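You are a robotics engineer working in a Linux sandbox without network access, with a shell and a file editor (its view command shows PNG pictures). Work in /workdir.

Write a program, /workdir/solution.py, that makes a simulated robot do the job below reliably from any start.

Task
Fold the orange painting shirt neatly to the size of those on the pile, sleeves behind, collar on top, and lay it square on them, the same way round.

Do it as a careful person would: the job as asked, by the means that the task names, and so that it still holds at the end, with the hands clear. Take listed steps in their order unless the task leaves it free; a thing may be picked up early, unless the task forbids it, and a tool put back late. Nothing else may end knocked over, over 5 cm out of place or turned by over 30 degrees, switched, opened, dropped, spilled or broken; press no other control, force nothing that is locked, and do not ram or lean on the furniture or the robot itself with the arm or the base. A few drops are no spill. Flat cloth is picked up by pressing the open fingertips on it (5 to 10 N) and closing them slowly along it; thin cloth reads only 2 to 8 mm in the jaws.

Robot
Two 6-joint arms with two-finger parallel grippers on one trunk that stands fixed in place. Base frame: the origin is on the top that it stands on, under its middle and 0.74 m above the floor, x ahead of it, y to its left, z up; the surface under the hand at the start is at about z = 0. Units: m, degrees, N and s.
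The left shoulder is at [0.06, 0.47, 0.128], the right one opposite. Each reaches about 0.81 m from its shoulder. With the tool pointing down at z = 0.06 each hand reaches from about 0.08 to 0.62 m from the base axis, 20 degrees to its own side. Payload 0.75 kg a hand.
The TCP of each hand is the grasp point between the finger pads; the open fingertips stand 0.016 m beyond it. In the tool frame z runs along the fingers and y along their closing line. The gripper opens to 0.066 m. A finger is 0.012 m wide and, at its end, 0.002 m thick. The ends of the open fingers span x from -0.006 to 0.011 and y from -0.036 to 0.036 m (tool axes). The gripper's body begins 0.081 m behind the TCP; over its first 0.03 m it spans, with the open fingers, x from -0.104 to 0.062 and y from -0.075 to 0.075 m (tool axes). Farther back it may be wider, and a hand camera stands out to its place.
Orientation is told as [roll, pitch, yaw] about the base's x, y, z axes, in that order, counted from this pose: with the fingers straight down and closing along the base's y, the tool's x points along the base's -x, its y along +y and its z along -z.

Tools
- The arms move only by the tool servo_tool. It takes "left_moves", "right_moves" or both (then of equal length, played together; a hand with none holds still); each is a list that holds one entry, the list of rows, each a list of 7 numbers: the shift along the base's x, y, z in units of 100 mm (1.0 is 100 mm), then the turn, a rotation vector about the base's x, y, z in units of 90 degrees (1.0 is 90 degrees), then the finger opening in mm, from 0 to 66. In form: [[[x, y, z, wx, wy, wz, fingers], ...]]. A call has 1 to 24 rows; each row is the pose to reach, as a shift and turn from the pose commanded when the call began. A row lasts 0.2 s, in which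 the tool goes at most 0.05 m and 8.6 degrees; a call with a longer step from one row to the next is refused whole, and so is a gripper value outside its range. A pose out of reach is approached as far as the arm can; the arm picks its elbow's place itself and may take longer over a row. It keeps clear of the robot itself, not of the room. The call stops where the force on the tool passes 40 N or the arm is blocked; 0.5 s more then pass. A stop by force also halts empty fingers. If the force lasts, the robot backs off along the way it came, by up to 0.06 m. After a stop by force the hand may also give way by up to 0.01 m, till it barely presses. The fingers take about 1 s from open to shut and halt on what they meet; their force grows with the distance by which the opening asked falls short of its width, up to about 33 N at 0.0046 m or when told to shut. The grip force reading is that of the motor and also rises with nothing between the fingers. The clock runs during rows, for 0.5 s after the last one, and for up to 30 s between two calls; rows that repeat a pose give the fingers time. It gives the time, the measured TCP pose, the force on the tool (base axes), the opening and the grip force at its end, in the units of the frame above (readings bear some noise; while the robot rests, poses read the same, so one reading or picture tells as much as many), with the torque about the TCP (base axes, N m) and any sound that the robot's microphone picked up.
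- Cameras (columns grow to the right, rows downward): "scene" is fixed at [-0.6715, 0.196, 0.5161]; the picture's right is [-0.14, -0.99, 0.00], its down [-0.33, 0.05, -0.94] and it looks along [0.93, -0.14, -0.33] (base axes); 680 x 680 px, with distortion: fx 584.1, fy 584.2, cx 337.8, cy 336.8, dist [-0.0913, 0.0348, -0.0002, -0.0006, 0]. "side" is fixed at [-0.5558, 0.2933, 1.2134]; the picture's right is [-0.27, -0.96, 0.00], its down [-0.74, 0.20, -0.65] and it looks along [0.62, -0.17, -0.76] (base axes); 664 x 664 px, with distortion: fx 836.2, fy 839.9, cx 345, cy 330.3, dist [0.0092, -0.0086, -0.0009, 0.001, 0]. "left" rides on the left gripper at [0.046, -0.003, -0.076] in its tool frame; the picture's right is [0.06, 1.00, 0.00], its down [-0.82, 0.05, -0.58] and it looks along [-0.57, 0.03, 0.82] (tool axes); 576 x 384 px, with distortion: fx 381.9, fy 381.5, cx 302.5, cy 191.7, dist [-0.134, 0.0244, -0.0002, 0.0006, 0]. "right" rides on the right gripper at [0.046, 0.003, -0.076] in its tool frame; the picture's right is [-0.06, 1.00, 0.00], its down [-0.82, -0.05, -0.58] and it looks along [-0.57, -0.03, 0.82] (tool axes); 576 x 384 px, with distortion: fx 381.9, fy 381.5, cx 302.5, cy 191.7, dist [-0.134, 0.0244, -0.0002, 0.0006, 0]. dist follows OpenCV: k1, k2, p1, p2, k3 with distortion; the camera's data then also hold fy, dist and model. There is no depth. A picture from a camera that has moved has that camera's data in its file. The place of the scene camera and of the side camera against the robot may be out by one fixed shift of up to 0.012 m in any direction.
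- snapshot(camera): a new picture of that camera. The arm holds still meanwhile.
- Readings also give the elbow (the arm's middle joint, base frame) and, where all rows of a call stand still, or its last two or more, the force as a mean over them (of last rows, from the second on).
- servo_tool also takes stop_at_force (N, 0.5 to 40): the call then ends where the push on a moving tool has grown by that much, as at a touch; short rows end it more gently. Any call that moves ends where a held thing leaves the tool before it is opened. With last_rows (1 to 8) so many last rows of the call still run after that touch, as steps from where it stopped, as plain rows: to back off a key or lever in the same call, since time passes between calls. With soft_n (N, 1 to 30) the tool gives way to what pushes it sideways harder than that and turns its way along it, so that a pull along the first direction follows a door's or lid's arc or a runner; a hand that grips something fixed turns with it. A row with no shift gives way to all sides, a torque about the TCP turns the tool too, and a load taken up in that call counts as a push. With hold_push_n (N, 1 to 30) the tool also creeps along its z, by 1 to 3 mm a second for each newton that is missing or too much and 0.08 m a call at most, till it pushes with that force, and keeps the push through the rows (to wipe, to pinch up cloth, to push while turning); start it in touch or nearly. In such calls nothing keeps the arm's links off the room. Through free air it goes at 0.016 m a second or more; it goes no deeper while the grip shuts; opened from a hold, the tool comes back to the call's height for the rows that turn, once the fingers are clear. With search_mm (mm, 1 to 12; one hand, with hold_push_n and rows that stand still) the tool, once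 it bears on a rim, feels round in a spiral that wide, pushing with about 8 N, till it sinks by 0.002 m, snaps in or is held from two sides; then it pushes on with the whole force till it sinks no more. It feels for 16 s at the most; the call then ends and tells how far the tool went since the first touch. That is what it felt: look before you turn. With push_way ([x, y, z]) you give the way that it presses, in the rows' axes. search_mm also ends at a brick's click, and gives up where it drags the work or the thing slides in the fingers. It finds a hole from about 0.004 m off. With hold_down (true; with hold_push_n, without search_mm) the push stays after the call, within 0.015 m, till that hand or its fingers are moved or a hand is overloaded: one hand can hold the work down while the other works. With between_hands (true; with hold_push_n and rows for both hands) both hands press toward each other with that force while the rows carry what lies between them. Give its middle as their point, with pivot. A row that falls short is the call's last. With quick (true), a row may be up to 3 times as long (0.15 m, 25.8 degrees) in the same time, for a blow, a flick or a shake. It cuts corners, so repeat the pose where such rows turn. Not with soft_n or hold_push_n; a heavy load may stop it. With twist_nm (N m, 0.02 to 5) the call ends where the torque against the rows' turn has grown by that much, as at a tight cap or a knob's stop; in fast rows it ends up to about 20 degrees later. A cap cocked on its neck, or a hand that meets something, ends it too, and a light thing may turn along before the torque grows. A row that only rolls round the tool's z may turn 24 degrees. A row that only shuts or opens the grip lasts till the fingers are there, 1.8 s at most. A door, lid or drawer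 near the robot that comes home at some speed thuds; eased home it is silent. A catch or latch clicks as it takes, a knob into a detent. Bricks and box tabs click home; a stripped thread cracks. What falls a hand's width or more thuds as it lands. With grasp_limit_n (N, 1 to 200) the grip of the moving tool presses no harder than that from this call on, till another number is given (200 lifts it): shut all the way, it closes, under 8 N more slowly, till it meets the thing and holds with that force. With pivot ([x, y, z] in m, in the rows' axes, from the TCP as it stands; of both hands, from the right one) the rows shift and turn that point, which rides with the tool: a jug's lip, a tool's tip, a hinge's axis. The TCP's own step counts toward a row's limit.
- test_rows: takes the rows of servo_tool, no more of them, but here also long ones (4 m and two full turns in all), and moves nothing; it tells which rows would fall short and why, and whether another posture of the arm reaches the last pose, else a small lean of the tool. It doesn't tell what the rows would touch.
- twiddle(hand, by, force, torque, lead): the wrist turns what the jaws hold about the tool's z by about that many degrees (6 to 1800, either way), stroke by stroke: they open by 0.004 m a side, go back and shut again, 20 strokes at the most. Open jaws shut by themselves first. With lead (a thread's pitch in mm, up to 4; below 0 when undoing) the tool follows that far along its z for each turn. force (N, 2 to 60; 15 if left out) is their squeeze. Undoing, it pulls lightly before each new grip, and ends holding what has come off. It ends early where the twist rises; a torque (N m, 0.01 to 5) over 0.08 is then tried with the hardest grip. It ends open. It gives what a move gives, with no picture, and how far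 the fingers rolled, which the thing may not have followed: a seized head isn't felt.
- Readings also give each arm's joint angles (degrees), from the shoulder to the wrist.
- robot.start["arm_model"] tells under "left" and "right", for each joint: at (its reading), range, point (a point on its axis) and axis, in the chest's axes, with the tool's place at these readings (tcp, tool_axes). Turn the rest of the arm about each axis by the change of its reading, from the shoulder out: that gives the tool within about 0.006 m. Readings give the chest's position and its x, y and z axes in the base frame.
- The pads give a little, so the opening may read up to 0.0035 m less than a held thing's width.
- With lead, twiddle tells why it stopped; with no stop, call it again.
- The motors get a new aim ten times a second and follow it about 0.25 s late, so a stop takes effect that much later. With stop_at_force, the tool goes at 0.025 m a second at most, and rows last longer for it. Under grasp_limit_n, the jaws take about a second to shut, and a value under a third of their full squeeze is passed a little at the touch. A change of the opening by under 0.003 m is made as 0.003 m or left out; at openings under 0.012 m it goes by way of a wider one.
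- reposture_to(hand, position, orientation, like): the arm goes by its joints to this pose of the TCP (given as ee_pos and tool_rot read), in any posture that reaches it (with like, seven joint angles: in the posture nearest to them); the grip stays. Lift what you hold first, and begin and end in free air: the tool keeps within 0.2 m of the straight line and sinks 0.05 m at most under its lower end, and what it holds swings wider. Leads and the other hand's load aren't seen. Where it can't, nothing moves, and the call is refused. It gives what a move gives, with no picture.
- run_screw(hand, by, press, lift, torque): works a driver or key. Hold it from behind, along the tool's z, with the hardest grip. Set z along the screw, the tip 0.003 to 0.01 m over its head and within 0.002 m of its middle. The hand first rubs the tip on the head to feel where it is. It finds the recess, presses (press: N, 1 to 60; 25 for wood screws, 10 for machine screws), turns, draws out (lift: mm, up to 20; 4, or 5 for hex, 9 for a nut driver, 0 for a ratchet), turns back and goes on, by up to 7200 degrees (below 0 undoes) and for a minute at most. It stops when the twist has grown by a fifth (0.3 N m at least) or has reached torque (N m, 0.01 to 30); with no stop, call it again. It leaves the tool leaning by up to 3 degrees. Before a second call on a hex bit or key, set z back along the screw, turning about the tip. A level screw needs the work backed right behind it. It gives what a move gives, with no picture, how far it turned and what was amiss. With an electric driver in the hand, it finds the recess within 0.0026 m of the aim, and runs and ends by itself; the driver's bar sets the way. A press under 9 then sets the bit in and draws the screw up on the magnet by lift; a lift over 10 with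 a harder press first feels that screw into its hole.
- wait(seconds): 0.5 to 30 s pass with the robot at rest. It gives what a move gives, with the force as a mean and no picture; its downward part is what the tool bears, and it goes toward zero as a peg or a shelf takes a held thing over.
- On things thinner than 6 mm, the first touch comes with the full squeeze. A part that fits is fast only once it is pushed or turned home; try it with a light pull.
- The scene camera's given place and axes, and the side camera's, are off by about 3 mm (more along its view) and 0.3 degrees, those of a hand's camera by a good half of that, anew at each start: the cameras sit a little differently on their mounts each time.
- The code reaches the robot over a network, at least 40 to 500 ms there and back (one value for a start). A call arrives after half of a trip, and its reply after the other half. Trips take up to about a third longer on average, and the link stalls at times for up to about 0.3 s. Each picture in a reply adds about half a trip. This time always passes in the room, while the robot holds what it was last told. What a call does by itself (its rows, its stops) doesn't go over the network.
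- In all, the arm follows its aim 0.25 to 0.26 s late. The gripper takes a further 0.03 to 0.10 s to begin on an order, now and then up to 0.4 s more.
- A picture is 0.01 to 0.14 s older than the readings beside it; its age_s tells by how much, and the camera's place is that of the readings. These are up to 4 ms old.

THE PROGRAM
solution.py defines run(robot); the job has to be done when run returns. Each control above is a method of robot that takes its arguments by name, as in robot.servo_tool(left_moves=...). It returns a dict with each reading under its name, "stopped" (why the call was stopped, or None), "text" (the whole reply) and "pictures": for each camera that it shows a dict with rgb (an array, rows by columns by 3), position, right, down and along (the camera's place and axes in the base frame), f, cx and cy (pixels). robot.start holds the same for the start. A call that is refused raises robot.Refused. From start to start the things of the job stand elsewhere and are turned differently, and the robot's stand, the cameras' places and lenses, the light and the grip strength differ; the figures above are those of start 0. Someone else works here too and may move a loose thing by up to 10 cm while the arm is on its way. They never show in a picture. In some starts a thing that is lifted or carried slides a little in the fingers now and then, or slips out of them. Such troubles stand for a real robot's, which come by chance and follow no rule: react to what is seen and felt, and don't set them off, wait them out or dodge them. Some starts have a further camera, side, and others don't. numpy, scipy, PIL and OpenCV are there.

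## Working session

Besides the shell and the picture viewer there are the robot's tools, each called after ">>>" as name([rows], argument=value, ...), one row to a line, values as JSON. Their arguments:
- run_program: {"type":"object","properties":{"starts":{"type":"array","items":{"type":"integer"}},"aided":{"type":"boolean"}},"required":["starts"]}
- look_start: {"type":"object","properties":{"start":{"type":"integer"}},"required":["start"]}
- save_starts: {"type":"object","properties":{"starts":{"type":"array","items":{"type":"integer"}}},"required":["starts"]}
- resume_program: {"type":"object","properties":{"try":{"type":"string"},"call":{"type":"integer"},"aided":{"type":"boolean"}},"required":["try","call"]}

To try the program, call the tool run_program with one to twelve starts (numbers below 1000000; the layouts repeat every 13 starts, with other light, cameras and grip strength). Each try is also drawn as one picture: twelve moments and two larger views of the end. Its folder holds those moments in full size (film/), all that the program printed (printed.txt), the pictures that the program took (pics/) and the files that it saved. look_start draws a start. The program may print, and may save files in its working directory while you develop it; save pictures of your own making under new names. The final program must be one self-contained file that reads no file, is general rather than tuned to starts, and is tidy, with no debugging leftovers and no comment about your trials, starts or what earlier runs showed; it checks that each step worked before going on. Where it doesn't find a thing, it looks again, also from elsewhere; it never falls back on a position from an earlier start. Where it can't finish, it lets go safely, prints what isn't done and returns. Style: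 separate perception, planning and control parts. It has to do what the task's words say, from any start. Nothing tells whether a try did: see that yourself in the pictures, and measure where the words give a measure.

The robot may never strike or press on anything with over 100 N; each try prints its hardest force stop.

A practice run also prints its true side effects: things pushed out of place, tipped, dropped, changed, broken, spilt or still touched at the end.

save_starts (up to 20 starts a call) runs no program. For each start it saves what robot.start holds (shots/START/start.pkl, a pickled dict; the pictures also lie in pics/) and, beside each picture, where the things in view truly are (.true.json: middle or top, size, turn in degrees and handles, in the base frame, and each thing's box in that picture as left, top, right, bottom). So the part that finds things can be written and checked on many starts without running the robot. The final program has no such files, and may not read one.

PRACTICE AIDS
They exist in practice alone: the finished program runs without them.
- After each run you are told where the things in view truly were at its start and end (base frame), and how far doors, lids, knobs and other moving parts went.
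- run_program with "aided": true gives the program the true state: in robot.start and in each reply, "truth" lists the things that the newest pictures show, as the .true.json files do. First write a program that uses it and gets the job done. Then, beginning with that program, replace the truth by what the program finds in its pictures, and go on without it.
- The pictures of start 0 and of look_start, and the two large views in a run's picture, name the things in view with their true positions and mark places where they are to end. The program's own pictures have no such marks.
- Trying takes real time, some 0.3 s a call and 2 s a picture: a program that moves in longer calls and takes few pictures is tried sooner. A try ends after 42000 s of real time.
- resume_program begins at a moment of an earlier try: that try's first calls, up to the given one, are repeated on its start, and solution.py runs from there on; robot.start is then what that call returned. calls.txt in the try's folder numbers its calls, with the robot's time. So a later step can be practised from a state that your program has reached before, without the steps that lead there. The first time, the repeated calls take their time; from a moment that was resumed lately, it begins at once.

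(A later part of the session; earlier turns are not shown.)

```bash
cd /workdir && cat src/20_reach.py; cat dev/build.sh; awk 'length>120{print FILENAME": "FNR}' src/*.py
```

```text
# ======================================================================================
# Planning: postures and paths of the arms
# ======================================================================================

PARKED = np.radians([25, -42, 100, 0, 105, 0])
YAWS = np.radians(np.arange(-180, 180, 10))
LEANS = np.radians(np.arange(-110, 111, 5))
TIP = np.array([0.002, 0.0, FINGERTIP])
NEAREST_REACH, EASY_SPAN = 0.168, 0.58


class Room:
    """What the arms must keep clear of: the mast, their own bases, the table and the walls.

    The caution widens the berth round the robot's own parts after a move has fallen short.
    """

    def __init__(self, wall_behind=-0.2, wall_ahead=0.56):
        self.wall_ahead, self.wall_behind, self.caution = wall_ahead, wall_behind, 0.0

    def gap(self, hand, q):
        balls = arm_balls(hand, q)
        x, y, z = np.moveaxis(balls, -1, 0)
        mast = np.hypot(x + 0.3 * np.clip(z - 0.08, 0, 0.5) - 0.07 * (z > 0.58), y)
        mast = mast - np.interp(z - BALL_RADII, [0.04, 0.1, 0.52, 0.6], [MAST_FOOT, 0.048, 0.04, 0.07])
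        base = np.hypot(x - SHOULDER[hand][0], y - SHOULDER[hand][1])
        fingers = np.arange(len(BALL_RADII)) < 2
        base = np.where(fingers, np.hypot(base, np.maximum(z - 0.043, 0)) - NEAREST_REACH + BALL_RADII[0],
                        np.where(z < 0.2, base - ARM_FOOT - 0.009, 1))
        table = np.where(fingers, 1, z - 0.015)
        walls = np.minimum(self.wall_ahead - x, x - self.wall_behind) - 0.01
        robot = np.minimum(mast - 0.01 * fingers, base) - self.caution
        return (np.minimum(robot, np.minimum(table, walls)) - BALL_RADII).min(-1)


def camera_postures(view, places, along, room):
    """Postures that put the hand's camera at such places, looking along such ways; with its places and axes."""
    right = unit(np.cross(along, [1.0, 0, 0]))
    spins = turn(2, np.radians(np.arange(0, 360, 20)))
    cameras = (np.stack([right, np.cross(along, right), along], -1)[:, None] @ spins).reshape(-1, 3, 3)
    places = np.repeat(places, len(spins), 0)
    axes = cameras @ view.mount[1].T
    q, possible = joints_for(view.hand, places - axes @ view.mount[0], axes)
    possible &= (np.abs(q[:, 3]) < np.radians(60)) & (q[:, 4] > np.radians(25))
    possible[possible] = room.gap(view.hand, q[possible]) > 0.025
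    return q[possible], places[possible], cameras[possible]


def calibration_postures(view, flower, room, seed):
    """Postures on the hand's own side that look at the print from all round, in the order of the wrist's roll."""
    side = SIDE[view.hand]
    places = lattice([0.1, -0.1, 0.22], [0.45, 0.45, 0.57], 0.05).reshape(-1, 3) * [1, side, 1]
    q, places, _ = camera_postures(view, places, unit(flower - places), room)
    own_side = (side * arm_balls(view.hand, q)[..., 1] - BALL_RADII).min(-1) > 0.03
    easy = (q[:, 0] > np.radians(-40)) & (q[:, 0] < np.radians(100)) & (q[:, 2] < np.radians(145))
    steepness = np.where(own_side & easy, unit(places - flower)[:, 2], 0)
    q = q[steepness > min(0.55, 0.8 * steepness.max())]
    scaled = q * [2, 2, 1.5, 1.5, 1.5, 0.7]
    chosen = [np.random.default_rng(seed).integers(len(q))]
    while len(chosen) < 8:
        chosen.append(np.argmax(norm(scaled[:, None] - scaled[chosen]).min(1)))
    return sorted(q[chosen], key=lambda posture: posture[5])


class Lookouts:
    """The postures from which a hand's camera looks down on the table while the other arm is parked."""

    def __init__(self, view, room):
        self.view, self.clear = copy.copy(view), clear_of_fingers(view)
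        spots = lattice([0.04, -0.07], [0.46, 0.42], 0.07).reshape(-1, 2) * [1, SIDE[view.hand]]
        places = np.vstack([at_height(spots, height) for height in (0.44, 0.56)])
        ways = unit(at_height(np.vstack([[0, 0], 0.35 * heading(np.arange(6) * np.pi / 3)]), -1))
        q, places, axes = camera_postures(
            view, np.repeat(places, len(ways), 0), np.tile(ways, (len(places), 1)), room)
        pair = {view.hand: q, OTHER[view.hand]: PARKED}
        free = gap_between_arms(pair["left"], pair["right"]) > 0.08
        self.q, self.view.position, self.view.axes = q[free], places[free, None], axes[free]

    def best(self, points, now, used):
        """The posture that sees most of the points most steeply and is unlike those used, with its worth."""
        columns, rows = np.moveaxis(self.view.project(points).astype(int), -1, 0)
        seen = self.clear[rows.clip(0, self.clear.shape[0] - 1), columns.clip(0, self.clear.shape[1] - 1)] > 0
        steepness = unit(self.view.position - points)[..., 2]
        worth = (seen * np.where(steepness > 0.81, steepness, 0.3 * steepness)).mean(1)
        worth -= 0.01 * np.abs(self.q - now).max(1)
        for posture in used:
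            worth -= np.abs(self.q - posture).max(1) < 0.3
        return worth.max(), self.q[np.argmax(worth)]


def joint_ramp(start, end):
    """Rows, by hand, that go straight in the joints at the pace of free moves."""
    count = 1
    for hand in HANDS:
        tcp, axes = tool_pose(hand, np.linspace(start[hand], end[hand], 13))
        count = max(count, 12 * norm(np.diff(tcp, axis=0)).max() / 0.085,
                    12 * norm(turn_between(axes[:-1], axes[1:])).max() / np.radians(21))
    return {hand: np.linspace(start[hand], end[hand], int(np.ceil(count)) + 1)[1:] for hand in HANDS}


def free_route(start, goal, room, fixed=()):
    """Rows from one pair of postures to another that keep clear of everything; fixed hands stay put."""
    def margins(postures):
        gaps = [gap_between_arms(postures["left"], postures["right"]) - 0.04]
        for hand, q in postures.items():
            gaps += [room.gap(hand, q) - 0.015, arm_balls(hand, q)[..., 2] - BALL_RADII - 0.09]
        return np.array([np.min(gap) for gap in gaps])

    def drawn_back(hand, share, amount, swinging):
        q = start[hand] + share * (goal[hand] - start[hand])
        swing = swinging * (np.minimum(q[0], PARKED[0]) - q[0])
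        return q if hand in fixed else q + amount * np.r_[swing, (PARKED - q)[1:5], 0]

    def detours():
        yield []
        for shares in ([(0.5, 0.5)], [(1, 0)], [(0, 1)], [(0.15, 0.15), (0.85, 0.85)], [(0, 0), (1, 1)]):
            for amounts in sorted(itertools.product((0, 0.3, 0.6, 1), repeat=2), key=sum):
                for swinging in (0.5, 0):
                    yield [{hand: drawn_back(hand, share[i], amounts[i], swinging) for i, hand in enumerate(HANDS)}
                           for share in shares]

    start, goal = ({hand: postures[hand] for hand in HANDS} for postures in (start, goal))
    allowed = np.minimum(np.minimum(margins(start), margins(goal)) - 0.004, 0)
    best, least = None, 0.012
    for detour in detours():
        legs = list(zip([start] + detour, detour + [goal]))
        way = {hand: np.concatenate([np.linspace(a[hand], b[hand], 40) for a, b in legs]) for hand in HANDS}
        lack = (allowed - margins(way)).max()
        if lack < least:
            best, least = legs, lack
        if lack <= 0:
            break
    if best is None:
        raise Trouble("no free way for the arms")
    ramps = [joint_ramp(*leg) for leg in best]
    return {hand: np.concatenate([ramp[hand] for ramp in ramps]) for hand in HANDS}


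class Stroke:
    """A path of one hand's fingertips, from rows of x, y, z, the tool's yaw and how firmly that is to be kept.

    The slants (plane vectors, radians) tell which way the tool tilts from straight down. Up to the row of a pinch
    the hand stands off the path along its closing line; after it, the tool swings outward as far as the reach asks.
    """

    def __init__(self, hand, rows, pinch=-np.inf, slants=(0, 0), standoff=(0, 0)):
        self.points, self.yaw, self.firmness = rows[:, :3], rows[:, 3], rows[:, 4]
        self.standoffs = (np.arange(len(rows)) <= pinch)[:, None] * at_height(standoff, 0)
        reach, tool = self.points - SHOULDER[hand], TOOL_LENGTH + FINGERTIP
        outward = unit(reach[:, :2])
        kink = np.arccos(np.clip((norm(reach) ** 2 + tool ** 2 - EASY_SPAN ** 2) / (2 * tool * norm(reach)), -1, 0.9))
        swing = np.clip(np.arccos(-unit(reach)[:, 2]) - kink - (outward * slants).sum(-1), 0, 1.3)
        swing *= np.clip((np.arange(len(rows)) - pinch) / 4, 0, 1)
        self.tilts = Rotation.from_rotvec(at_height(-across(slants + swing[:, None] * outward), 0)).as_matrix()

    def pose(self, index, twist, lean):
        axes = self.tilts[index] @ tool_axes(self.yaw[index] + twist, lean)
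        closing = unit(axes[..., 1] * [1, 1, 0])
        tips = self.points[index] + closing * (closing * self.standoffs[index]).sum(-1, keepdims=True)
        return tcp_at(tips, axes), axes


def tcp_at(tips, axes):
    """Where the TCP is when the lower edge of the fingertips is at these points."""
    return tips - axes @ TIP + 0.007 * np.abs(axes[..., 2:, 0]) * UP


def posture_costs(hand, stroke, room, other):
    """For each point of a stroke and each way to hold the tool: how awkward that is (inf if impossible).

    other is the other arm's track of joint angles, or its stroke if that is yet to be planned, or None.
    """
    q, possible = joints_for(hand, *stroke.pose(np.arange(len(stroke.points))[:, None, None], YAWS[:, None], LEANS))
    cost = (8 * stroke.firmness[:, None] * wrap(YAWS, np.pi) ** 2)[..., None] + 0.5 * LEANS ** 2
    possible &= cost < 12
    gap = room.gap(hand, q[possible])
    index = np.nonzero(possible)[0]
    crowding = 0
    if isinstance(other, Stroke):
        way = (other.points - stroke.points)[index, None]
        beyond = ((arm_balls(hand, q[possible]) - stroke.points[index, None] - way / 2) * unit(way)).sum(-1)
        crowding = 40 * np.clip((beyond + BALL_RADII).max(-1) + 0.01, 0, 1)
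    elif other is not None:
        pair = {hand: q[possible], OTHER[hand]: other[index]}
        gap = np.minimum(gap, gap_between_arms(pair["left"], pair["right"]) - 0.015 - room.caution)
    slack = np.minimum(q[possible] - JOINT_MIN, JOINT_MAX - q[possible]).min(-1)
    extra = np.full(cost.shape, np.inf)
    tight = crowding + 60 * np.clip(0.02 - gap, 0, 1) + 6 * np.clip(0.12 - slack, 0, 1) + 0.02 * q[possible, 5] ** 2
    extra[possible] = np.where(gap > 0, tight, np.inf)
    return cost + extra, q


def plan_stroke(hand, stroke, room, other=None, start_q=None):
    """Joint angles along a stroke, with the tool turned and leaned as little as the reach allows, and the cost."""
    costs, q = posture_costs(hand, stroke, room, other)
    total = costs[0]
    if start_q is not None:
        apart = np.where(np.isfinite(total), np.abs(q[0] - start_q).max(-1), np.inf)
        total = np.where(apart <= apart.min(), total, np.inf)
    moves = list(itertools.product(range(-1, 2), range(-3, 4)))
    origins = []
    for cost, before, after in zip(costs[1:], q[..., 3::2], q[1:, ..., 3::2]):
        padded = np.pad(np.dstack([total, before]), ((0, 0), (3, 3), (0, 0)), constant_values=np.inf)
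        options = np.array([np.roll(padded, move, (0, 1))[:, 3:-3] for move in moves])
        rolls = np.abs(options[..., 1:] - after).max(-1)
        options = np.where(rolls < 0.8, options[..., 0] + (np.square(moves) @ [0.12, 0.08])[:, None, None], np.inf)
        origins.append(options.argmin(0))
        total = options.min(0) + cost
    if not np.isfinite(total.min()):
        raise Trouble(f"the {hand} hand cannot follow the path")
    states = [np.array(np.unravel_index(total.argmin(), total.shape))]
    for origin in origins[::-1]:
        states.append(states[-1] - moves[origin[states[-1][0] % len(YAWS), states[-1][1]]])
    states = np.array(states[::-1])
    coarse = q[np.arange(len(states)), states[:, 0] % len(YAWS), states[:, 1]]
    eased = ndimage.gaussian_filter1d(states.astype(float), 1.0, axis=0, mode="nearest")
    offsets = [YAWS[0], LEANS[0]] + eased * [YAWS[1] - YAWS[0], LEANS[1] - LEANS[0]]
    fine, possible = joints_for(hand, *stroke.pose(np.arange(len(states)), *offsets.T))
    possible &= np.abs(fine - coarse).max(-1) < 0.5
    return np.where(possible[:, None], fine, coarse), total.min() / len(states)


def plan_strokes(strokes, room, now=None):
    """Joint angles for strokes of equal length that are played together, and the cost.

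    now holds the postures of hands that go on from where they are, or that stay there.
    """
    now = now or {}
    count = len(next(iter(strokes.values())).points)
    tracks = {hand: np.tile(q, (count, 1)) for hand, q in now.items() if hand not in strokes}
    farthest_first = sorted(strokes, key=lambda hand: -norm(strokes[hand].points - SHOULDER[hand]).max())
    total = 0
    for hand in farthest_first:
        other = tracks.get(OTHER[hand], strokes.get(OTHER[hand]))
        tracks[hand], cost = plan_stroke(hand, strokes[hand], room, other, now.get(hand))
        total += cost
    return {hand: tracks[hand] for hand in strokes}, total


def waypoint(points, yaw, firmness):
    """The rows of all hands' strokes at one moment."""
    return np.column_stack([points, *np.broadcast_arrays(yaw, firmness, points[:, 0])[:2]])


def trace(waypoints):
    """Rows (moment by hand by column) that lead through the waypoints, all hands in step."""
    rows = [np.array(waypoints[:1])]
    for a, b in zip(waypoints, waypoints[1:]):
        count = max(norm((b - a)[:, :3]).max() / 0.041, np.abs(b - a)[:, 3].max() / np.radians(14), 1)
        rows.append(np.linspace(a, b, int(np.ceil(count)) + 1)[1:])
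    return np.concatenate(rows)


#!/bin/bash
cd /workdir
if [ $# = 0 ]; then cat src/*.py > solution.py; else cat src/*.py dev/hooks.py "$@" > solution.py; fi
cat src/*.py dev/hooks.py > dev/lib.py
python3 -m py_compile solution.py && echo built; date
src/27_folds.py: 103
src/40_job.py: 148
```

```bash
cd /workdir && cat src/25_moves.py
```

```text
# ======================================================================================
# Planning: spreading the shirt out
# ======================================================================================

HOVER, LOW = 0.075, 0.012
LONGEST_HANG, LAY_SWEEP = 0.51, 0.07
# At an edge, the fingers meet so far inside the cloth. The hand moves in by this share of its opening as they shut,
# so that the inner finger hardly drags the cloth and the outer one sweeps all its layers up.
BITE, SCOOP = 0.02, 1 / 3
SIDE_GRIPS = np.array([CUFF_TOP - [0.002, BITE], HEM_CORNER + [0.018, -BITE]])


class Move:
    """Joint tracks that come down on the first waypoint, pinch there, let go at the last and draw back.

    Outward points from the pinch over the cloth's edge. The fingers begin at the opening and let go by the parting;
    the wipe then brushes the pinched bit flat. Two hands that work close together toe in (radians), which keeps their
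    wrists apart. The outcome outlines where the cloth is to lie afterwards. A move that aims at a hem (a frame)
    pauses where the hands see it.
    """

    def __init__(self, room, hands, waypoints, outcome, outward=(0, 0), opening=0.039, parting=0.022, wipe=(0, 0),
                 toe_in=0.0, hem=None):
        def displaced(rows, shift, rise):
            return np.hstack([rows[:, :3] + at_height(shift, rise), rows[:, 3:]])

        first, last = waypoints[0], waypoints[-1]
        approach = trace([displaced(first, (0, 0), HOVER), displaced(first, (0, 0), 0.004)])
        carry = trace([first, displaced(first, (0, 0), LOW), *waypoints[1:]])[1:]
        wiping = [displaced(last, wipe, 0.003)] if np.any(wipe) else []
        self.rows = np.concatenate([approach, carry, trace([last, *wiping, displaced(last, wipe, HOVER)])[1:]])
        self.pinch = self.pause = len(approach) - 1
        self.release = self.pinch + len(carry)
        if hem:
            self.pause = np.nonzero(hem.beyond(self.rows[..., :2]).mean(1) > HEM_VIEW - 0.002)[0][-1]
        self.room, self.hands, self.outcome, self.toe_in, self.hem = room, hands, outcome, toe_in, hem
        self.opening, self.parting, self.starts, self.ends = 1000 * opening, 1000 * parting, first[:, :2], last[:, :2]
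        self.standoffs = SCOOP * opening * np.broadcast_to(outward, self.starts.shape)
        self.tracks, self.cost = self.plan(0, {hand: PARKED for hand in HANDS if hand not in hands})
        self.cost += sum(16 * (1 + tool_pose(hand, track[self.pinch])[1][2, 2]) for hand, track in self.tracks.items())

    def plan(self, first, now):
        rows = self.rows[first:]
        slants = self.toe_in * unit((rows[:, ::-1] - rows)[..., :2])
        return plan_strokes({hand: Stroke(hand, rows[:, i], self.pinch - first, slants[:, i], self.standoffs[i])
                             for i, hand in enumerate(self.hands)}, self.room, now)

    def aim_at(self, hem):
        """Bend the path after the pause toward where the hem really lies."""
        rows = self.rows[self.pause:]
        shares = np.clip(np.arange(len(rows)) / 3, 0, 1)[:, None]
        rows[..., :2] += shares[..., None] * (hem.to_table(self.hem.to_local(rows[..., :2])) - rows[..., :2])
        rows[..., 3] += shares * (hem.angle - self.hem.angle)
        rest, _ = self.plan(self.pause, {hand: track[self.pause] for hand, track in self.tracks.items()})
        for hand, track in self.tracks.items():
            track[self.pause:] = rest[hand]
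        self.outcome = hem.to_table(self.hem.to_local(self.outcome))


def first_possible(plan, options, most):
    """The plan for the first of the options that the arms can follow, or None."""
    for option in itertools.islice(options, most):
        try:
            return plan(*option)
        except Trouble:
            continue
    return None


def cheapest(plan, options):
    """The plan for that one of the options which suits the arms best."""
    moves = [move for move in (first_possible(plan, [option], 1) for option in options) if move]
    if not moves:
        raise Trouble("the arms cannot follow the path")
    return min(moves, key=lambda move: move.cost)


def awkwardness(hand, tips):
    """Roughly how far (m) places of the fingertips lie outside the hand's easy reach."""
    offset, height = tips[..., :2] - SHOULDER[hand][:2], tips[..., 2]
    radius = norm(offset)
    past_middle = np.clip(0.1 - SIDE[hand] * tips[..., 1], 0, 0.1) / 0.1
    return (np.maximum(np.hypot(radius, height - 0.08) - 0.66, 0) + np.maximum(0.21 + 0.2 * height - radius, 0)
            + past_middle * np.maximum(0.1 - 0.1 * height - 0.1 * SIDE[hand] * tips[..., 1] - tips[..., 0], 0))


def best_spots(bench, angles, body, marks, visits):
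    """Frames on the table, the best first, in which a body of cloth lies free, its marks can be pinched and the
    hands reach the places that they visit; all these are given in the frame."""
    origins = lattice([0.0, -0.14], [0.54, 0.5], 0.02).reshape(-1, 2) * [1, bench.side]
    origins, angles = np.repeat(origins, len(angles), 0), np.tile(angles, len(origins))
    frames = Frame(origins[:, None], angles[:, None])
    inside = [point for point in lattice(body.min(0) + 0.03, body.max(0), 0.06).reshape(-1, 2)
              if cv2.pointPolygonTest(np.float32(body), point, False) > 0]
    body, marks = frames.to_table(np.vstack([around(body, 0.05), inside])), frames.to_table(marks)
    intrusion = np.maximum(0.012 - bench.clearance(body), 0)
    cost = 4 * np.maximum(0.01 - bench.on_table(body), 0).mean(1) + 0.3 * np.maximum(0.1 - norm(body).min(1), 0)
    cost[(bench.on_table(body) < 0).mean(1) > 0.15] = np.inf
    cost += 4 * np.maximum(0.045 - bench.pile.distance(body).min(1), 0)
    cost += 3 * intrusion.max(1) + 20 * intrusion[:, -len(inside):].max(1)
    cost += (2 * np.maximum(0.025 - bench.on_table(marks), 0) + np.maximum(0.045 - bench.clearance(marks), 0)).sum(1)
    for hand, places in visits.items():
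        tips = at_height(frames.to_table(places[:, :2]), places[:, 2])
        cost += awkwardness(hand, tips).sum(1) + 0.1 * ((norm(tips - SHOULDER[hand]) - 0.45) ** 2).mean(1)
        cost += 8 * np.maximum(tips[..., 0].max(1) + 0.045 - bench.walls[1], 0)
        cost += 20 * np.maximum(NEAREST_REACH + 0.012 - norm(tips[..., :2] - SHOULDER[hand][:2]).min(1), 0)
    while np.isfinite(cost.min()):
        best = np.argmin(cost)
        yield Frame(origins[best], angles[best])
        cost[norm(origins - origins[best]) + 0.2 * np.abs(angles - angles[best]) < 0.05] = np.inf


def laying_path(ends, depths, way, sweep, floor=0.0):
    """Places (moment by hand) that lay hanging cloth down along a way, so that the hands end at these points.

    depths tells how much cloth hangs under each hand; its lower end is first swept along so that it trails.
    """
    depths = np.asarray(depths, float)
    stages = [(-0.03, sweep), (0.02, 0.8 * sweep), (0.4 * depths.min(), 0), (depths.min() - LOW, 0),
              (depths.max() - LOW, 0)]
    places = [at_height(ends - way * (np.maximum(depths - laid, 0) + lag + 0.008)[:, None],
                        floor + np.maximum(depths - laid, LOW)) for laid, lag in dict.fromkeys(stages)]
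    places[0][:, :2] = places[1][:, :2] - 0.02 * way
    return np.array(places + [at_height(ends, floor + LOW)])


def lift_and_lay(starts, yaw, twist, laying, firmness, stages=((0.05, 0.3), (0.35, 0.7), (0.7, 0.95))):
    """Waypoints that lift cloth from the starts, turn it by the twist on the way and follow the laying path.

    The stages tell which shares of the way and of the rise are done together.
    """
    tops = laying[0]
    middle, arms = starts.mean(0), (starts - starts.mean(0))[:, :2]
    waypoints = [waypoint(starts, yaw, 3)]
    for travel, rise in stages:
        tilt = rise * (tops[:, 2] - tops[:, 2].mean())
        spread = np.sqrt(np.maximum(norm(arms) ** 2 - tilt ** 2, 0))[:, None] * heading(bearing(arms) + travel * twist)
        centre = middle + np.array([travel, travel, rise]) * (tops.mean(0) - middle)
        waypoints.append(waypoint(centre + at_height(spread, tilt), yaw + travel * twist, firmness))
    return waypoints + [waypoint(places, yaw + twist, firmness) for places in laying]


def plan_one_handed_lay(bench, room, hand, grip, inward, floor=0.0):
    """One hand lifts the shirt at a grip and lays it down at full length, with that end toward the pile (inward) or
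    away from it. The stacker cannot reach so far, and only brings it over."""
    length = LONGEST_HANG if hand == bench.folder else LONGEST_HANG / 2
    body = box([0.02 - length, -0.08], [0, 0.08])
    laying = laying_path(np.zeros((1, 2)), [length], np.array([1.0, 0]), 0.05, floor=0.008)
    visits = {OTHER[hand]: np.array([[0 if inward else 0.08 - length, 0, 0]]), hand: laying[[0, 2, -1], 0]}
    angles = bench.side * np.radians(np.arange(70, 111, 10) - 180 * inward)
    spot = next(best_spots(bench, angles, body, np.array([[0, 0], [0.03 - length, 0]]), visits), None)
    if spot is None:
        raise Trouble("there is no room for the shirt")
    waypoints = lift_and_lay(at_height(grip.origin[None], floor + 0.004), grip.angle, 0,
                             at_height(spot.to_table(laying[..., :2]), laying[..., 2]), 0)
    waypoints[0][:, 4] = 0.5
    return Move(room, [hand], waypoints, spot.to_table(body), opening=0.036, parting=0.04)


def plan_drawing_out(bench, room, sight, corners, inward):
    """Lay the shirt out by the first of these corners that a hand reaches."""
    return first_possible(lambda hand, corner: plan_one_handed_lay(bench, room, hand, sight.grip_at(corner), inward),
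                          itertools.product((bench.folder, bench.stacker), corners[:4]), 8)


def plan_clearing(bench, room):
    """Take the shirt off the pile."""
    grip = Frame(bench.pile.frame.to_table([0.02, 0]), bench.pile.frame.angle)
    return plan_one_handed_lay(bench, room, bench.stacker, grip, False, bench.pile.height + 0.01)


def plan_two_handed_lay(bench, room, starts, ends, body, way, angles, marks, gather=0.0, outward=(0, 0)):
    """Folder and stacker lift the cloth at the starts and lay it down where there is room.

    Their ends, the body of the cloth, the way of laying it and the marks that are to be pinched next are given in the
    cloth's frame. As it sinks, the folder draws nearer to the stacker by the gather.
    """
    hands = [bench.folder, bench.stacker]
    laying = laying_path(ends, ends @ way - (body @ way).min(), way, LAY_SWEEP)
    laying[:, 0, 0] += gather * np.clip((laying[:, 0, 2] - LOW) / 0.2, 0, 1)
    visits = {hand: np.vstack([laying[[0, 2, -1], i], at_height(marks[i], 0)]) for i, hand in enumerate(hands)}
    yaw = bearing(starts[0] - starts[1])

    def plan(spot):
        places = at_height(spot.to_table(laying[..., :2]), laying[..., 2])
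        before, after = wrap(np.array([yaw, bearing(places[-1, 0] - places[-1, 1])]) - bench.side * np.pi / 2)
        waypoints = lift_and_lay(at_height(starts, 0), yaw, after - before, places, 0.12)
        return Move(room, hands, waypoints, spot.to_table(body), outward, parting=0.026, wipe=0.02 * spot.turned(way))

    return first_possible(plan, zip(best_spots(bench, angles, body, np.vstack(marks), visits)), 6)


def within_reach(bench, grips):
    """Whether the folder can take the first of two points while the stacker takes the second."""
    strain = max(awkwardness(hand, at_height(grip, 0)) for hand, grip in zip((bench.folder, bench.stacker), grips))
    return strain < 0.1 and bench.side * unit(grips[0] - grips[1])[1] > -0.35 and bench.on_table(grips).min() > 0.012


def plan_stretching(bench, room, sight, head):
    """Both hands lift a drawn-out shirt by its head and its tail, so that it falls open, and lay it down: away
    from the robot where the table is deep enough for that, else toward it."""
    tails = sight.ranked_corners(lambda corners: norm(corners - head))
    heads = sight.ranked_corners(lambda corners: norm(corners - tails[0]) - 0.5 * norm(corners - head))
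    options = [np.array([sight.grip_at(end).origin for end in (heads[0], tail)]) for tail in tails[:2]]
    options = [grips[np.argsort(-bench.side * grips[:, 1])] for grips in options if norm(grips[0] - grips[1]) > 0.33]
    sense, gather = (-1, 0.0) if bench.front > 0.52 else (1, 0.52 - bench.front)
    way = np.array([0, sense * bench.side])

    def plan(grips):
        span = min(norm(grips[0] - grips[1]) + 0.02, 0.48)
        ends = np.array([[min(span, 0.48 - gather), 0], [0, 0]])
        body = np.vstack([ends + [[0.02, 0], [-0.02, 0]], [0.14, 0] - 0.32 * way, [span - 0.14, 0] - 0.24 * way])
        return plan_two_handed_lay(bench, room, grips, ends, body, way,
                                   bench.side * np.radians(90 + sense * np.arange(-7.5, 31, 7.5)),
                                   [body[[2]], ends[[1]] - 0.02 * way], span - ends[0, 0])

    return next(filter(None, (plan(grips) for grips in options if within_reach(bench, grips))), None)


def side_grips(sight, lie, sign):
    """About where to pinch the sleeve and the hem corner of one side of a spread shirt."""
    def place(pattern_point):
        return lie.place(np.asarray(pattern_point) * [1, sign])

    grips = place(SIDE_GRIPS)
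    for i, (corner, outward) in enumerate(((CUFF_TOP, [0, 1]), (HEM_CORNER, [-1, 1]))):
        expected = place(corner)
        if min(sight.bench.on_table(expected), sight.bench.clearance(expected)) > 0.006:
            found = sight.corner_near(expected, unit(place(corner + outward) - expected))
            grip = grips[i] + found - expected
            grips[i] = grip if read_map(sight.depth, grip) > 0.005 else sight.grip_at(found).origin
    return grips


def plan_spreading(bench, room, sight, grips, sign, tuck=0.0):
    """Both hands lift the shirt by the sleeve and the hem corner of one side and lay it flat toward the robot,
    with its collar away from the pile. The tuck tells how far short of its end the sleeve is taken."""
    outward = sign * across(unit(grips[0] - grips[1]))
    bites = np.array([sight.bite(grip, outward, BITE) for grip in grips])
    if not within_reach(bench, bites):
        return None
    held = SIDE_GRIPS - np.outer(np.maximum((grips - bites) @ outward + [tuck, 0], 0), [0, 1])
    slack = max(norm(held[0] - held[1]) - norm(bites[0] - bites[1]) - 0.04, 0)
    ends = (held + [[0.018, -0.006], [0.018 + slack, -0.006]]) * [1, bench.side]
    marks = [CUFF_TOP * [[1, 0.95], [1, -0.95]], HEM_CORNER * [[1, 0.95], [1, 0.4], [1, -0.4], [1, -0.9]]]
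    return plan_two_handed_lay(bench, room, bites, ends, PATTERN, np.array([0, bench.side]),
                               bench.side * np.radians(np.arange(70, 131, 5)), marks, outward=outward)


class Unfolding:
    """Chooses the moves that work a crumpled shirt open.

    Whatever the shirt hangs by, a corner of it comes lowest. Hung by that corner in turn and then stretched between
    both ends, it falls open so far that a sleeve and the hem corner of the same side show. By these it is laid flat.
    If laying it again and again does not help, its body is twisted and is hung out by a sleeve.
    """

    def __init__(self, bench, room, seed):
        self.bench, self.room = bench, room
        self.chance = np.random.default_rng(seed)
        self.stage, self.released, self.spreads = "opened", np.zeros((0, 2)), 0

    def spreading_offers(self, sight, lie, flanks):
        bench, room = self.bench, self.room
        if lie.misfit(sight) < 0.022 and sight.share() > 0.8:
            near = np.sign(lie.frame.ahead[1])
            for sign in (-near, near) if sight.shows_print() else (near, -near):
                grips = side_grips(sight, lie, sign)
                tuck = SIDE_GRIPS[0, 1] - sign * lie.in_pattern(grips[0])[1]
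                yield plan_spreading(bench, room, sight, grips, sign, tuck * (tuck > 0.025))
        for flank in flanks:
            if flank.doubt < flanks[0].doubt + 0.006:
                grips = np.array([sight.grip_at(corner).origin for corner in (flank.cuff, flank.hem)])
                yield plan_spreading(bench, room, sight, grips, flank.sign)

    def offers(self, sight, lie):
        """Moves (or None where one is out of reach) with the stages that they lead to, the most promising first."""
        bench, room, hung = self.bench, self.room, self.stage.startswith("hung")
        flanks = [flank for flank in find_flanks(sight)[:3] if flank.doubt < (0.028 if hung else 0.04)]
        if self.spreads < 4 - sight.shows_print() or (is_flat(sight, lie) and self.spreads < 6):
            yield from (("spread", move) for move in self.spreading_offers(sight, lie, flanks))
        else:
            yield "hung by a corner", plan_drawing_out(bench, room, sight, [flank.cuff for flank in flanks], False)
        if flanks:
            yield "hung by a corner", plan_drawing_out(bench, room, sight, [flanks[0].hem], True)
        if self.stage == "hung by a corner":
            yield "opened", plan_stretching(bench, room, sight, self.released[0])
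        if hung:
            tails = sight.ranked_corners(lambda corners: norm(corners - self.released[0]))
            inward = bench.side * (self.released[0] - tails[0])[1] > 0
            yield "hung by a corner", plan_drawing_out(bench, room, sight, tails, inward)
        ajar = sight.share() > 0.45
        yield ("hung by a corner" if ajar else "hung",
               plan_drawing_out(bench, room, sight, sight.ranked_corners(self.freshness), ajar))

    def freshness(self, corners):
        """How far corners stick out; those just let go of count less, lest the same pleats be pinched again."""
        stale = (norm(corners[:, None] - self.released) < 0.07).any(1)
        return norm(corners - corners.mean(0)) - stale + self.chance.uniform(0, 0.05 * len(self.released), len(corners))

    def choose(self, sight, lie, skip):
        """The best offer after skipping so many, as far as there are any."""
        possible = ((stage, move) for stage, move in self.offers(sight, lie) if move)
        return [(self.stage, None), *itertools.islice(possible, skip + 1)][-1]

    def note(self, stage, move):
        self.stage, self.released, self.spreads = stage, move.ends, (self.spreads + 1) * (stage == "spread")
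```

```bash
cd /workdir && cat src/27_folds.py src/30_control.py
```

```text
# ======================================================================================
# Planning: folding the shirt and stacking it
# ======================================================================================

WIPE = 0.03
TOE_IN = 0.2
CORNER_INSET, SIDE_BITE = 0.024, 0.028
# How far from its shoulder a hand can pinch with its fingers upright, lay cloth down and carry it.
PINCH_REACH, LAY_REACH, CARRY_REACH = 0.62, 0.77, 0.775
# A folded shirt's upper and lower halves are together this long; the rest goes into its round crease.
BOTH_HALVES = 0.403
# The shoulders are pinched this far beside the middle of the collar.
SHOULDER_LANE = 0.066


def side_fold(lie, sign, width):
    """The line about which one side is folded in. The strip tapers, so that its hem end hides under the chest."""
    ends = lie.place((np.array([[0, -0.01], [0.42, -0.004]]) + [0, width / 2 + FOLD_LOSS]) * [1, sign])
    return Frame(ends.mean(0), bearing(ends[1] - ends[0]) + sign * np.pi / 2)


def plan_side_fold(bench, room, sight, lie, sign, fold):
    """Both hands carry a sleeve and a hem corner over a fold line, low enough to leave the rest of the cloth lying."""
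    grips = np.array([sight.bite(grip, fold.ahead, BITE) for grip in side_grips(sight, lie, sign)])
    reach, landing = fold.beyond(grips) - [0.004, 0.001], np.array([0.018, 0.014])
    arc = ((0, 0, 0, 3), (0.5, 0.5, 0.014, 1), (1, 0.8, 0.012, 1), (1.5, 0.5, landing + 0.004, 1), (2, 0, landing, 3))
    waypoints = [waypoint(at_height(grips - (travel * reach)[:, None] * fold.ahead, rise * reach + lift),
                          fold.angle + np.pi / 2, firmness) for travel, rise, lift, firmness in arc]
    outcome = np.where(fold.beyond(lie.place(PATTERN))[:, None] > 0, fold.origin, lie.place(PATTERN))
    return Move(room, [bench.folder, bench.stacker], waypoints, outcome, fold.ahead, wipe=-WIPE * fold.ahead)


def plan_lengthwise(room, frame, stages, outward, wipe, outcome, hem=None):
    """Both hands pinch an end of the cloth side by side and go through stages: their two places in the frame, a shift
    along it and a height."""
    firmness = np.r_[3, np.ones(len(stages) - 2), 3]
    waypoints = [waypoint(at_height(frame.to_table(places + [shift, 0]), height), frame.angle + np.pi / 2, firm)
                 for (places, shift, height), firm in zip(stages, firmness)]
    toe_in = TOE_IN + 3 * max(0.13 - np.ptp(stages[0][0][:, 1]), 0)
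    return cheapest(lambda *hands: Move(room, hands, waypoints, frame.to_table(outcome), outward * frame.ahead,
                                        wipe=wipe * frame.ahead, toe_in=toe_in, hem=hem), itertools.permutations(HANDS))


def stations_within(hand, strip, lanes, reach):
    """The stations of the strip at which a hand has one of the lanes within this reach."""
    stations = np.arange(-0.4, 0.7, 0.002)
    spans = norm(strip.places(stations[:, None], lanes) - SHOULDER[hand][:2]).min(1)
    return stations[spans <= max(reach, spans.min())]


def shoulder_grips(oblong):
    """Where to pinch the shoulders beside the collar, and how far the collar's tips reach beyond that."""
    lanes = oblong.collar_lane + SHOULDER_LANE * np.array([1, -1])
    grips = np.column_stack([np.maximum(oblong.limits(lanes)[1], oblong.tips[:, 0] - 0.016) - BITE, lanes])
    return grips, oblong.length - grips[:, 0].mean()


def closing_stages(pile, places, lead, hem):
    """The stages that bring the collar, which leads the hands so far, over a hem at that station and lay it down."""
    end = hem - (2 * pile.length - BOTH_HALVES - lead)
    return [(places, hem + HEM_VIEW, 0.128), (places, end + 0.085, 0.118), (places, end, 0.02)]


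def plan_towing(bench, room, strip):
    """Draw the strip by its hem, over the pile if need be, until both hands can reach its collar."""
    lanes = strip.lanes(0.02, CORNER_INSET)
    grips = np.column_stack([strip.limits(lanes)[0] + BITE, lanes])
    tow = np.clip(strip.length - 0.008 - stations_within(bench.stacker, strip, lanes, PINCH_REACH).max(),
                  0.05, -stations_within(bench.folder, strip, lanes, LAY_REACH).min())
    landing = bench.pile.height + 0.026 if bench.pile.distance(strip.places(-tow, lanes)).min() < 0.06 else LOW
    stages = [(grips, 0, 0), (grips, 0.01, 0.08), (grips, 0.03 - tow, 0.09), (grips, -tow, landing)]
    return plan_lengthwise(room, strip.frame, stages, -1, -0.02, strip.corners() - [tow, 0])


def plan_half_fold(bench, room, strip):
    """Draw the strip off the pile by its shoulders, then fold them over its hem, which brings the chest on top."""
    grips, lead = shoulder_grips(strip)
    abreast, lanes = grips - [grips[:, 0].mean(), 0], grips[:, 1]
    stations = np.arange(-0.1, strip.length, 0.002)
    crowded = bench.pile.distance(strip.places(stations[:, None], np.linspace(-0.07, 0.07, 5))).min(1) < 0.03
    clear, trail = stations[crowded].max(initial=stations[0]) + 0.05, BOTH_HALVES - 0.007 - lead

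    def plan(reach):
        farthest = stations_within(bench.stacker, strip, lanes, reach).max()
        # Lifting the shoulders higher draws the strip on as well, where the reach runs out.
        gain = np.clip(clear + trail - farthest, 0, 0.045)
        turn_back, height = min(clear + trail - gain, farthest), 0.12 + 1.4 * gain
        hem = turn_back + gain - trail
        stages = [(grips, 0, 0), (grips, 0.044, 0.06), *[(abreast, turn_back, height)] * 2,
                  *closing_stages(bench.pile, abreast * [-1, 1], lead, hem)]
        outcome = box([hem - 0.055, -strip.width / 2], [hem + 0.18, strip.width / 2])
        return plan_lengthwise(room, strip.frame, stages, 1, -WIPE, outcome,
                               Frame(strip.places(hem, 0), strip.frame.angle))

    return first_possible(plan, zip(CARRY_REACH - np.arange(0, 0.08, 0.02)), 4)


def plan_refolding(bench, room, packet):
    """Peel the upper half of the folded shirt back by its shoulders and lay it down again, true and to length."""
    hem = Frame(packet.places(BOTH_HALVES - packet.length, -packet.skew / 2), packet.frame.angle + np.pi)
    grips, lead = shoulder_grips(packet)
    grips = hem.to_local(packet.frame.to_table(grips))
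    closing = closing_stages(bench.pile, np.outer(packet.strip_lane + SHOULDER_LANE * np.array([-1, 1]), [0, 1]), lead, 0)
    outcome = hem.to_local(packet.frame.to_table(packet.corners()))
    return plan_lengthwise(room, hem, [(grips, 0, 0), (grips, 0.085, 0.118), *closing], -1, -WIPE, outcome, hem)


def place_on_pile(pile, packet):
    """The frame in which the folded shirt lies square on the pile."""
    return Frame(pile.frame.to_table([(pile.length - packet.length) / 2 - pile.tail, 0]), pile.frame.angle)


def plan_carrying(bench, room, packet):
    """Both hands take the folded shirt by its sides, where they hold its hem too, and lay it on the pile."""
    source, target = packet.frame, place_on_pile(bench.pile, packet)
    signs = np.sign(bench.side * target.ahead[0]) * np.array([1, -1])
    station = min(BOTH_HALVES - packet.length - 0.03, packet.length - 0.075)
    held = np.column_stack([[station] * 2, packet.lanes(station, SIDE_BITE)[(signs > 0).astype(int)]])
    grips, ends = source.to_table(held), target.to_table(held)
    laying = laying_path(ends, held[:, 0], target.ahead, 0.015, bench.pile.height + 0.016)
    before, after = wrap(bearing(np.array([grips[0] - grips[1], ends[0] - ends[1]])) - bench.side * np.pi / 2)
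    waypoints = lift_and_lay(at_height(grips, 0.004), source.angle, after - before, laying, 0.5,
                             ((0.05, 0.4), (0.15, 0.9), (0.45, 1), (0.75, 1)))
    return Move(room, [bench.folder, bench.stacker], waypoints, target.to_table(packet.corners()),
                np.outer(signs, across(source.ahead)), opening=0.054, parting=0.026,
                wipe=0.025 * np.outer(signs, across(target.ahead)), toe_in=TOE_IN)


# ======================================================================================
# Control: moving the arms, pinching and letting go
# ======================================================================================

OPEN = 66.0
JOINT_FRICTION = np.radians([0.1, 0.42, 0.42, 0.15, 0.15, 0.1])
# Sag of each joint by the lever of the elbow, of the wrist and of the tool (radians per metre).
JOINT_SAG = np.radians([[0, 0, 0], [1.22, 1.63, 1.5], [0, 1.55, 0.6], [0, 0, 2.4], [0, 0, 1.5], [0, 0, 0]])


def sag(hand, q):
    """How far the soft joints give under the arm's weight."""
    def heights(q):
        elbow, tcp, axes = arm_chain(hand, q)
        tool = TOOL_LENGTH * axes[..., 2, 2]
        return np.stack([elbow[..., 2], tcp[..., 2] - tool, tool], -1)

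    levers = (heights(q[..., None, :] + 1e-4 * np.eye(6)) - heights(q)[..., None, :]) / 1e-4
    return -(JOINT_SAG * levers).sum(-1)


class Arms:
    """Both arms, driven by true joint angles: reading errors, sag and friction are made up for here."""

    def __init__(self, robot):
        self.robot = robot
        self.reply = robot.start
        self.room = Room()
        self.errors = {hand: np.zeros(9) for hand in HANDS}
        self.opening = {hand: OPEN for hand in HANDS}
        self.balance = {hand: WhiteBalance() for hand in HANDS}
        self.posture, self.order, self.drift = {}, {}, {}
        for hand in HANDS:
            self.catch_up(hand)

    def read_joints(self, hand):
        axes = Rotation.from_euler("xyz", self.reply[f"{hand}_tool_rot"], degrees=True).as_matrix() @ TOOL_DOWN
        return joints_for(hand, np.array(self.reply[f"{hand}_ee_pos"]), axes)[0]

    def catch_up(self, hand):
        """Take the arm's aim from its readings, as at the start or after a call that was cut short."""
        q = self.read_joints(hand)
        self.posture[hand] = q + self.errors[hand][:6]
        self.order[hand] = tool_pose(hand, q - sag(hand, q))
        self.drift[hand] = np.zeros(6)

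    def set_errors(self, errors):
        for hand in HANDS:
            self.posture[hand] = self.posture[hand] + (errors[hand] - self.errors[hand])[:6]
        self.errors = errors

    def tip(self, hand, measured=False):
        """The lower edge of the fingertips, as aimed at or as measured."""
        q = self.read_joints(hand) + self.errors[hand][:6] if measured else self.posture[hand]
        tcp, axes = tool_pose(hand, q)
        return tcp - tcp_at(np.zeros(3), axes)

    def holds(self, hand):
        return self.opening[hand] == 0 and self.reply[f"{hand}_grip_width"] > 0.0007

    def view(self, hand):
        view = View(self.robot.snapshot(camera=hand)["pictures"][hand], hand, self.read_joints(hand))
        view.correct(self.errors[hand])
        self.balance[hand].apply(view)
        return view

    def orders_for(self, hand, track):
        """The poses to ask for so that the arm truly follows the track."""
        aims, before = [], self.posture[hand]
        for q in track:
            self.drift[hand] = np.clip(self.drift[hand] + (q - before) / np.radians(0.6), -1, 1)
            aims.append(q + JOINT_FRICTION * self.drift[hand])
            before = q
        return tool_pose(hand, np.array(aims) - sag(hand, track) - self.errors[hand][:6])

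    def play(self, tracks, openings=None, quick=False):
        """Follow tracks of joint angles, a row each; rows that are too long for one step are split."""
        count = len(next(iter(tracks.values())))
        tracks = {hand: np.vstack([self.posture[hand], track]) for hand, track in tracks.items()}
        longest, widest = (0.135, np.radians(23.5)) if quick else (0.0425, np.radians(7.2))
        parts = np.ones(count)
        for hand, track in tracks.items():
            tcp, axes = tool_pose(hand, track)
            parts = np.max([parts, norm(np.diff(tcp, axis=0)) / longest,
                            norm(turn_between(axes[:-1], axes[1:])) / widest], 0)
        times = np.concatenate([i + np.arange(1, n + 1) / n for i, n in enumerate(np.ceil(parts).astype(int))])
        grips = {hand: np.broadcast_to((openings or {}).get(hand, self.opening[hand]), count) for hand in tracks}
        for chunk in np.array_split(times, np.ceil(len(times) / 24)):
            self.send({hand: np.stack([np.interp(chunk, np.arange(count + 1), joint) for joint in track.T], -1)
                       for hand, track in tracks.items()},
                      {hand: grips[hand][np.ceil(chunk - 1e-9).astype(int) - 1] for hand in tracks}, quick)

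    def send(self, tracks, openings, quick):
        moves = {}
        for hand, track in tracks.items():
            tcp, axes = self.orders_for(hand, track)
            origin, origin_axes = self.order[hand]
            steps = norm(np.diff(np.vstack([origin, tcp]), axis=0))
            turns = norm(turn_between(np.concatenate([[origin_axes], axes[:-1]]), axes))
            quick = bool(quick or steps.max() > 0.0498 or turns.max() > np.radians(8.5))
            moves[f"{hand}_moves"] = [np.column_stack(
                [10 * (tcp - origin), turn_between(origin_axes, axes) / (np.pi / 2), openings[hand]]).tolist()]
            self.posture[hand], self.order[hand] = track[-1], (tcp[-1], axes[-1])
            self.opening[hand] = float(openings[hand][-1])
        self.servo(list(tracks), **moves, **({"quick": True} if quick else {}))
        if any(self.opening[hand] == 0 and not self.holds(hand) for hand in tracks):
            raise Trouble("the cloth slipped out of the fingers")

    def servo(self, hands, **arguments):
        try:
            self.reply = self.robot.servo_tool(**arguments)
            astray = any(norm(self.tip(hand, True) - self.tip(hand)) > 0.035 for hand in hands)
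            fault = self.reply["stopped"] or ((astray or "out of reach" in self.reply["text"]) and "it fell short")
        except self.robot.Refused as refusal:
            fault = str(refusal)
        if fault:
            self.room.caution = min(self.room.caution + 0.005, 0.015) * (fault == "it fell short")
            for hand in hands:
                self.catch_up(hand)
            raise Trouble(f"a move was cut short ({fault})")

    def go(self, postures, openings=None):
        """Move through free air."""
        fixed = [hand for hand in HANDS if self.opening[hand] == 0 and hand not in postures]
        rows = free_route(self.posture, {**self.posture, **postures}, self.room, fixed)
        moving = [hand for hand in HANDS if hand in postures or np.abs(rows[hand] - self.posture[hand]).max() > 1e-6]
        self.play({hand: np.vstack([rows[hand], rows[hand][-1]]) for hand in moving}, openings, quick=True)

    def take_up(self, postures, opening=OPEN):
        """Go to these postures with empty hands; an arm that has none is parked."""
        goal = {hand: np.r_[PARKED[:5], self.posture[hand][5]] for hand in HANDS}
        goal = {hand: q for hand, q in goal.items()
                if np.abs(q - self.posture[hand]).max() > 1e-3 or self.opening[hand] != OPEN}
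        if goal or postures:
            self.go({**goal, **postures}, {hand: opening if hand in postures else OPEN for hand in HANDS})

    def anchor(self, hand):
        """Tell the robot the hand's order outright, since presses and stops shift it by amounts known only roughly."""
        tcp, axes = self.order[hand]
        try:
            self.reply = self.robot.reposture_to(
                hand=hand, position=tcp.tolist(), like=self.reply[f"{hand}_joint angles"],
                orientation=Rotation.from_matrix(axes @ TOOL_DOWN).as_euler("xyz", degrees=True).tolist())
        except self.robot.Refused:
            self.catch_up(hand)

    def approach(self, move):
        """Set the open fingers down where a move begins."""
        self.take_up({hand: track[0] for hand, track in move.tracks.items()}, move.opening)
        for hand in move.hands:
            self.anchor(hand)
        self.follow(move, np.r_[1:move.pinch + 1], move.opening)

    def pinch(self, move, push):
        """Press the fingertips on the cloth with this force (N) and shut them slowly; False if a hand stays empty."""
        shares = np.r_[np.zeros(7), 0.16, 0.32, 0.48, 0.64, 1]
        starts = {hand: self.tip(hand, True) for hand in move.hands}
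        sweeps = {hand: at_height(spot - self.tip(hand)[:2], 0) for hand, spot in zip(move.hands, move.starts)}
        moves = {f"{hand}_moves": [[[*(10 * share * sweep).tolist(), 0, 0, 0, (1 - share) * move.opening]
                                    for share in shares.tolist()]] for hand, sweep in sweeps.items()}
        self.opening.update(dict.fromkeys(move.hands, 0.0))
        self.servo(move.hands, **moves, hold_push_n=push, push_way=[0, 0, -1])
        for hand, sweep in sweeps.items():
            tcp, axes = self.order[hand]
            self.order[hand] = tcp + sweep + ((self.tip(hand, True) - starts[hand])[2] - 0.001) * UP, axes
            tcp, axes = tool_pose(hand, self.posture[hand])
            self.posture[hand] = joints_for(hand, tcp + sweep, axes)[0]
        return all(self.holds(hand) for hand in move.hands)

    def follow(self, move, rows, openings):
        self.play({hand: track[rows] for hand, track in move.tracks.items()}, dict.fromkeys(move.hands, openings))

    def back_out(self, move):
        """Undo a pinch and draw back."""
        self.follow(move, np.r_[move.pinch, move.pinch, move.pinch:-1:-1], move.opening)

    def finish(self, move):
        """Carry the cloth on from the move's pause, let go and draw back."""
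        rows = np.r_[move.pause + 1:move.release + 1, move.release, move.release:len(move.rows)]
        self.follow(move, rows, np.where(np.arange(len(rows)) <= move.release - move.pause, 0, move.parting))

    def lead(self, hand, places):
        """Move one hand's fingertips on from where they are, through these places."""
        stroke = Stroke(hand, trace([waypoint(np.array([place]), 0, 0) for place in [self.tip(hand), *places]])[:, 0])
        tracks, _ = plan_strokes({hand: stroke}, self.room, self.posture)
        self.play({hand: tracks[hand][1:]})

    def open(self, hands, opening):
        self.play({hand: self.posture[hand][None] for hand in hands}, dict.fromkeys(hands, opening))

    def drop(self, hand):
        """Open a hand where it stands, whatever else has failed."""
        self.opening[hand] = OPEN
        with contextlib.suppress(Trouble):
            self.servo([hand], **{f"{hand}_moves": [[[0, 0, 0, 0, 0, 0, OPEN]]]})
```

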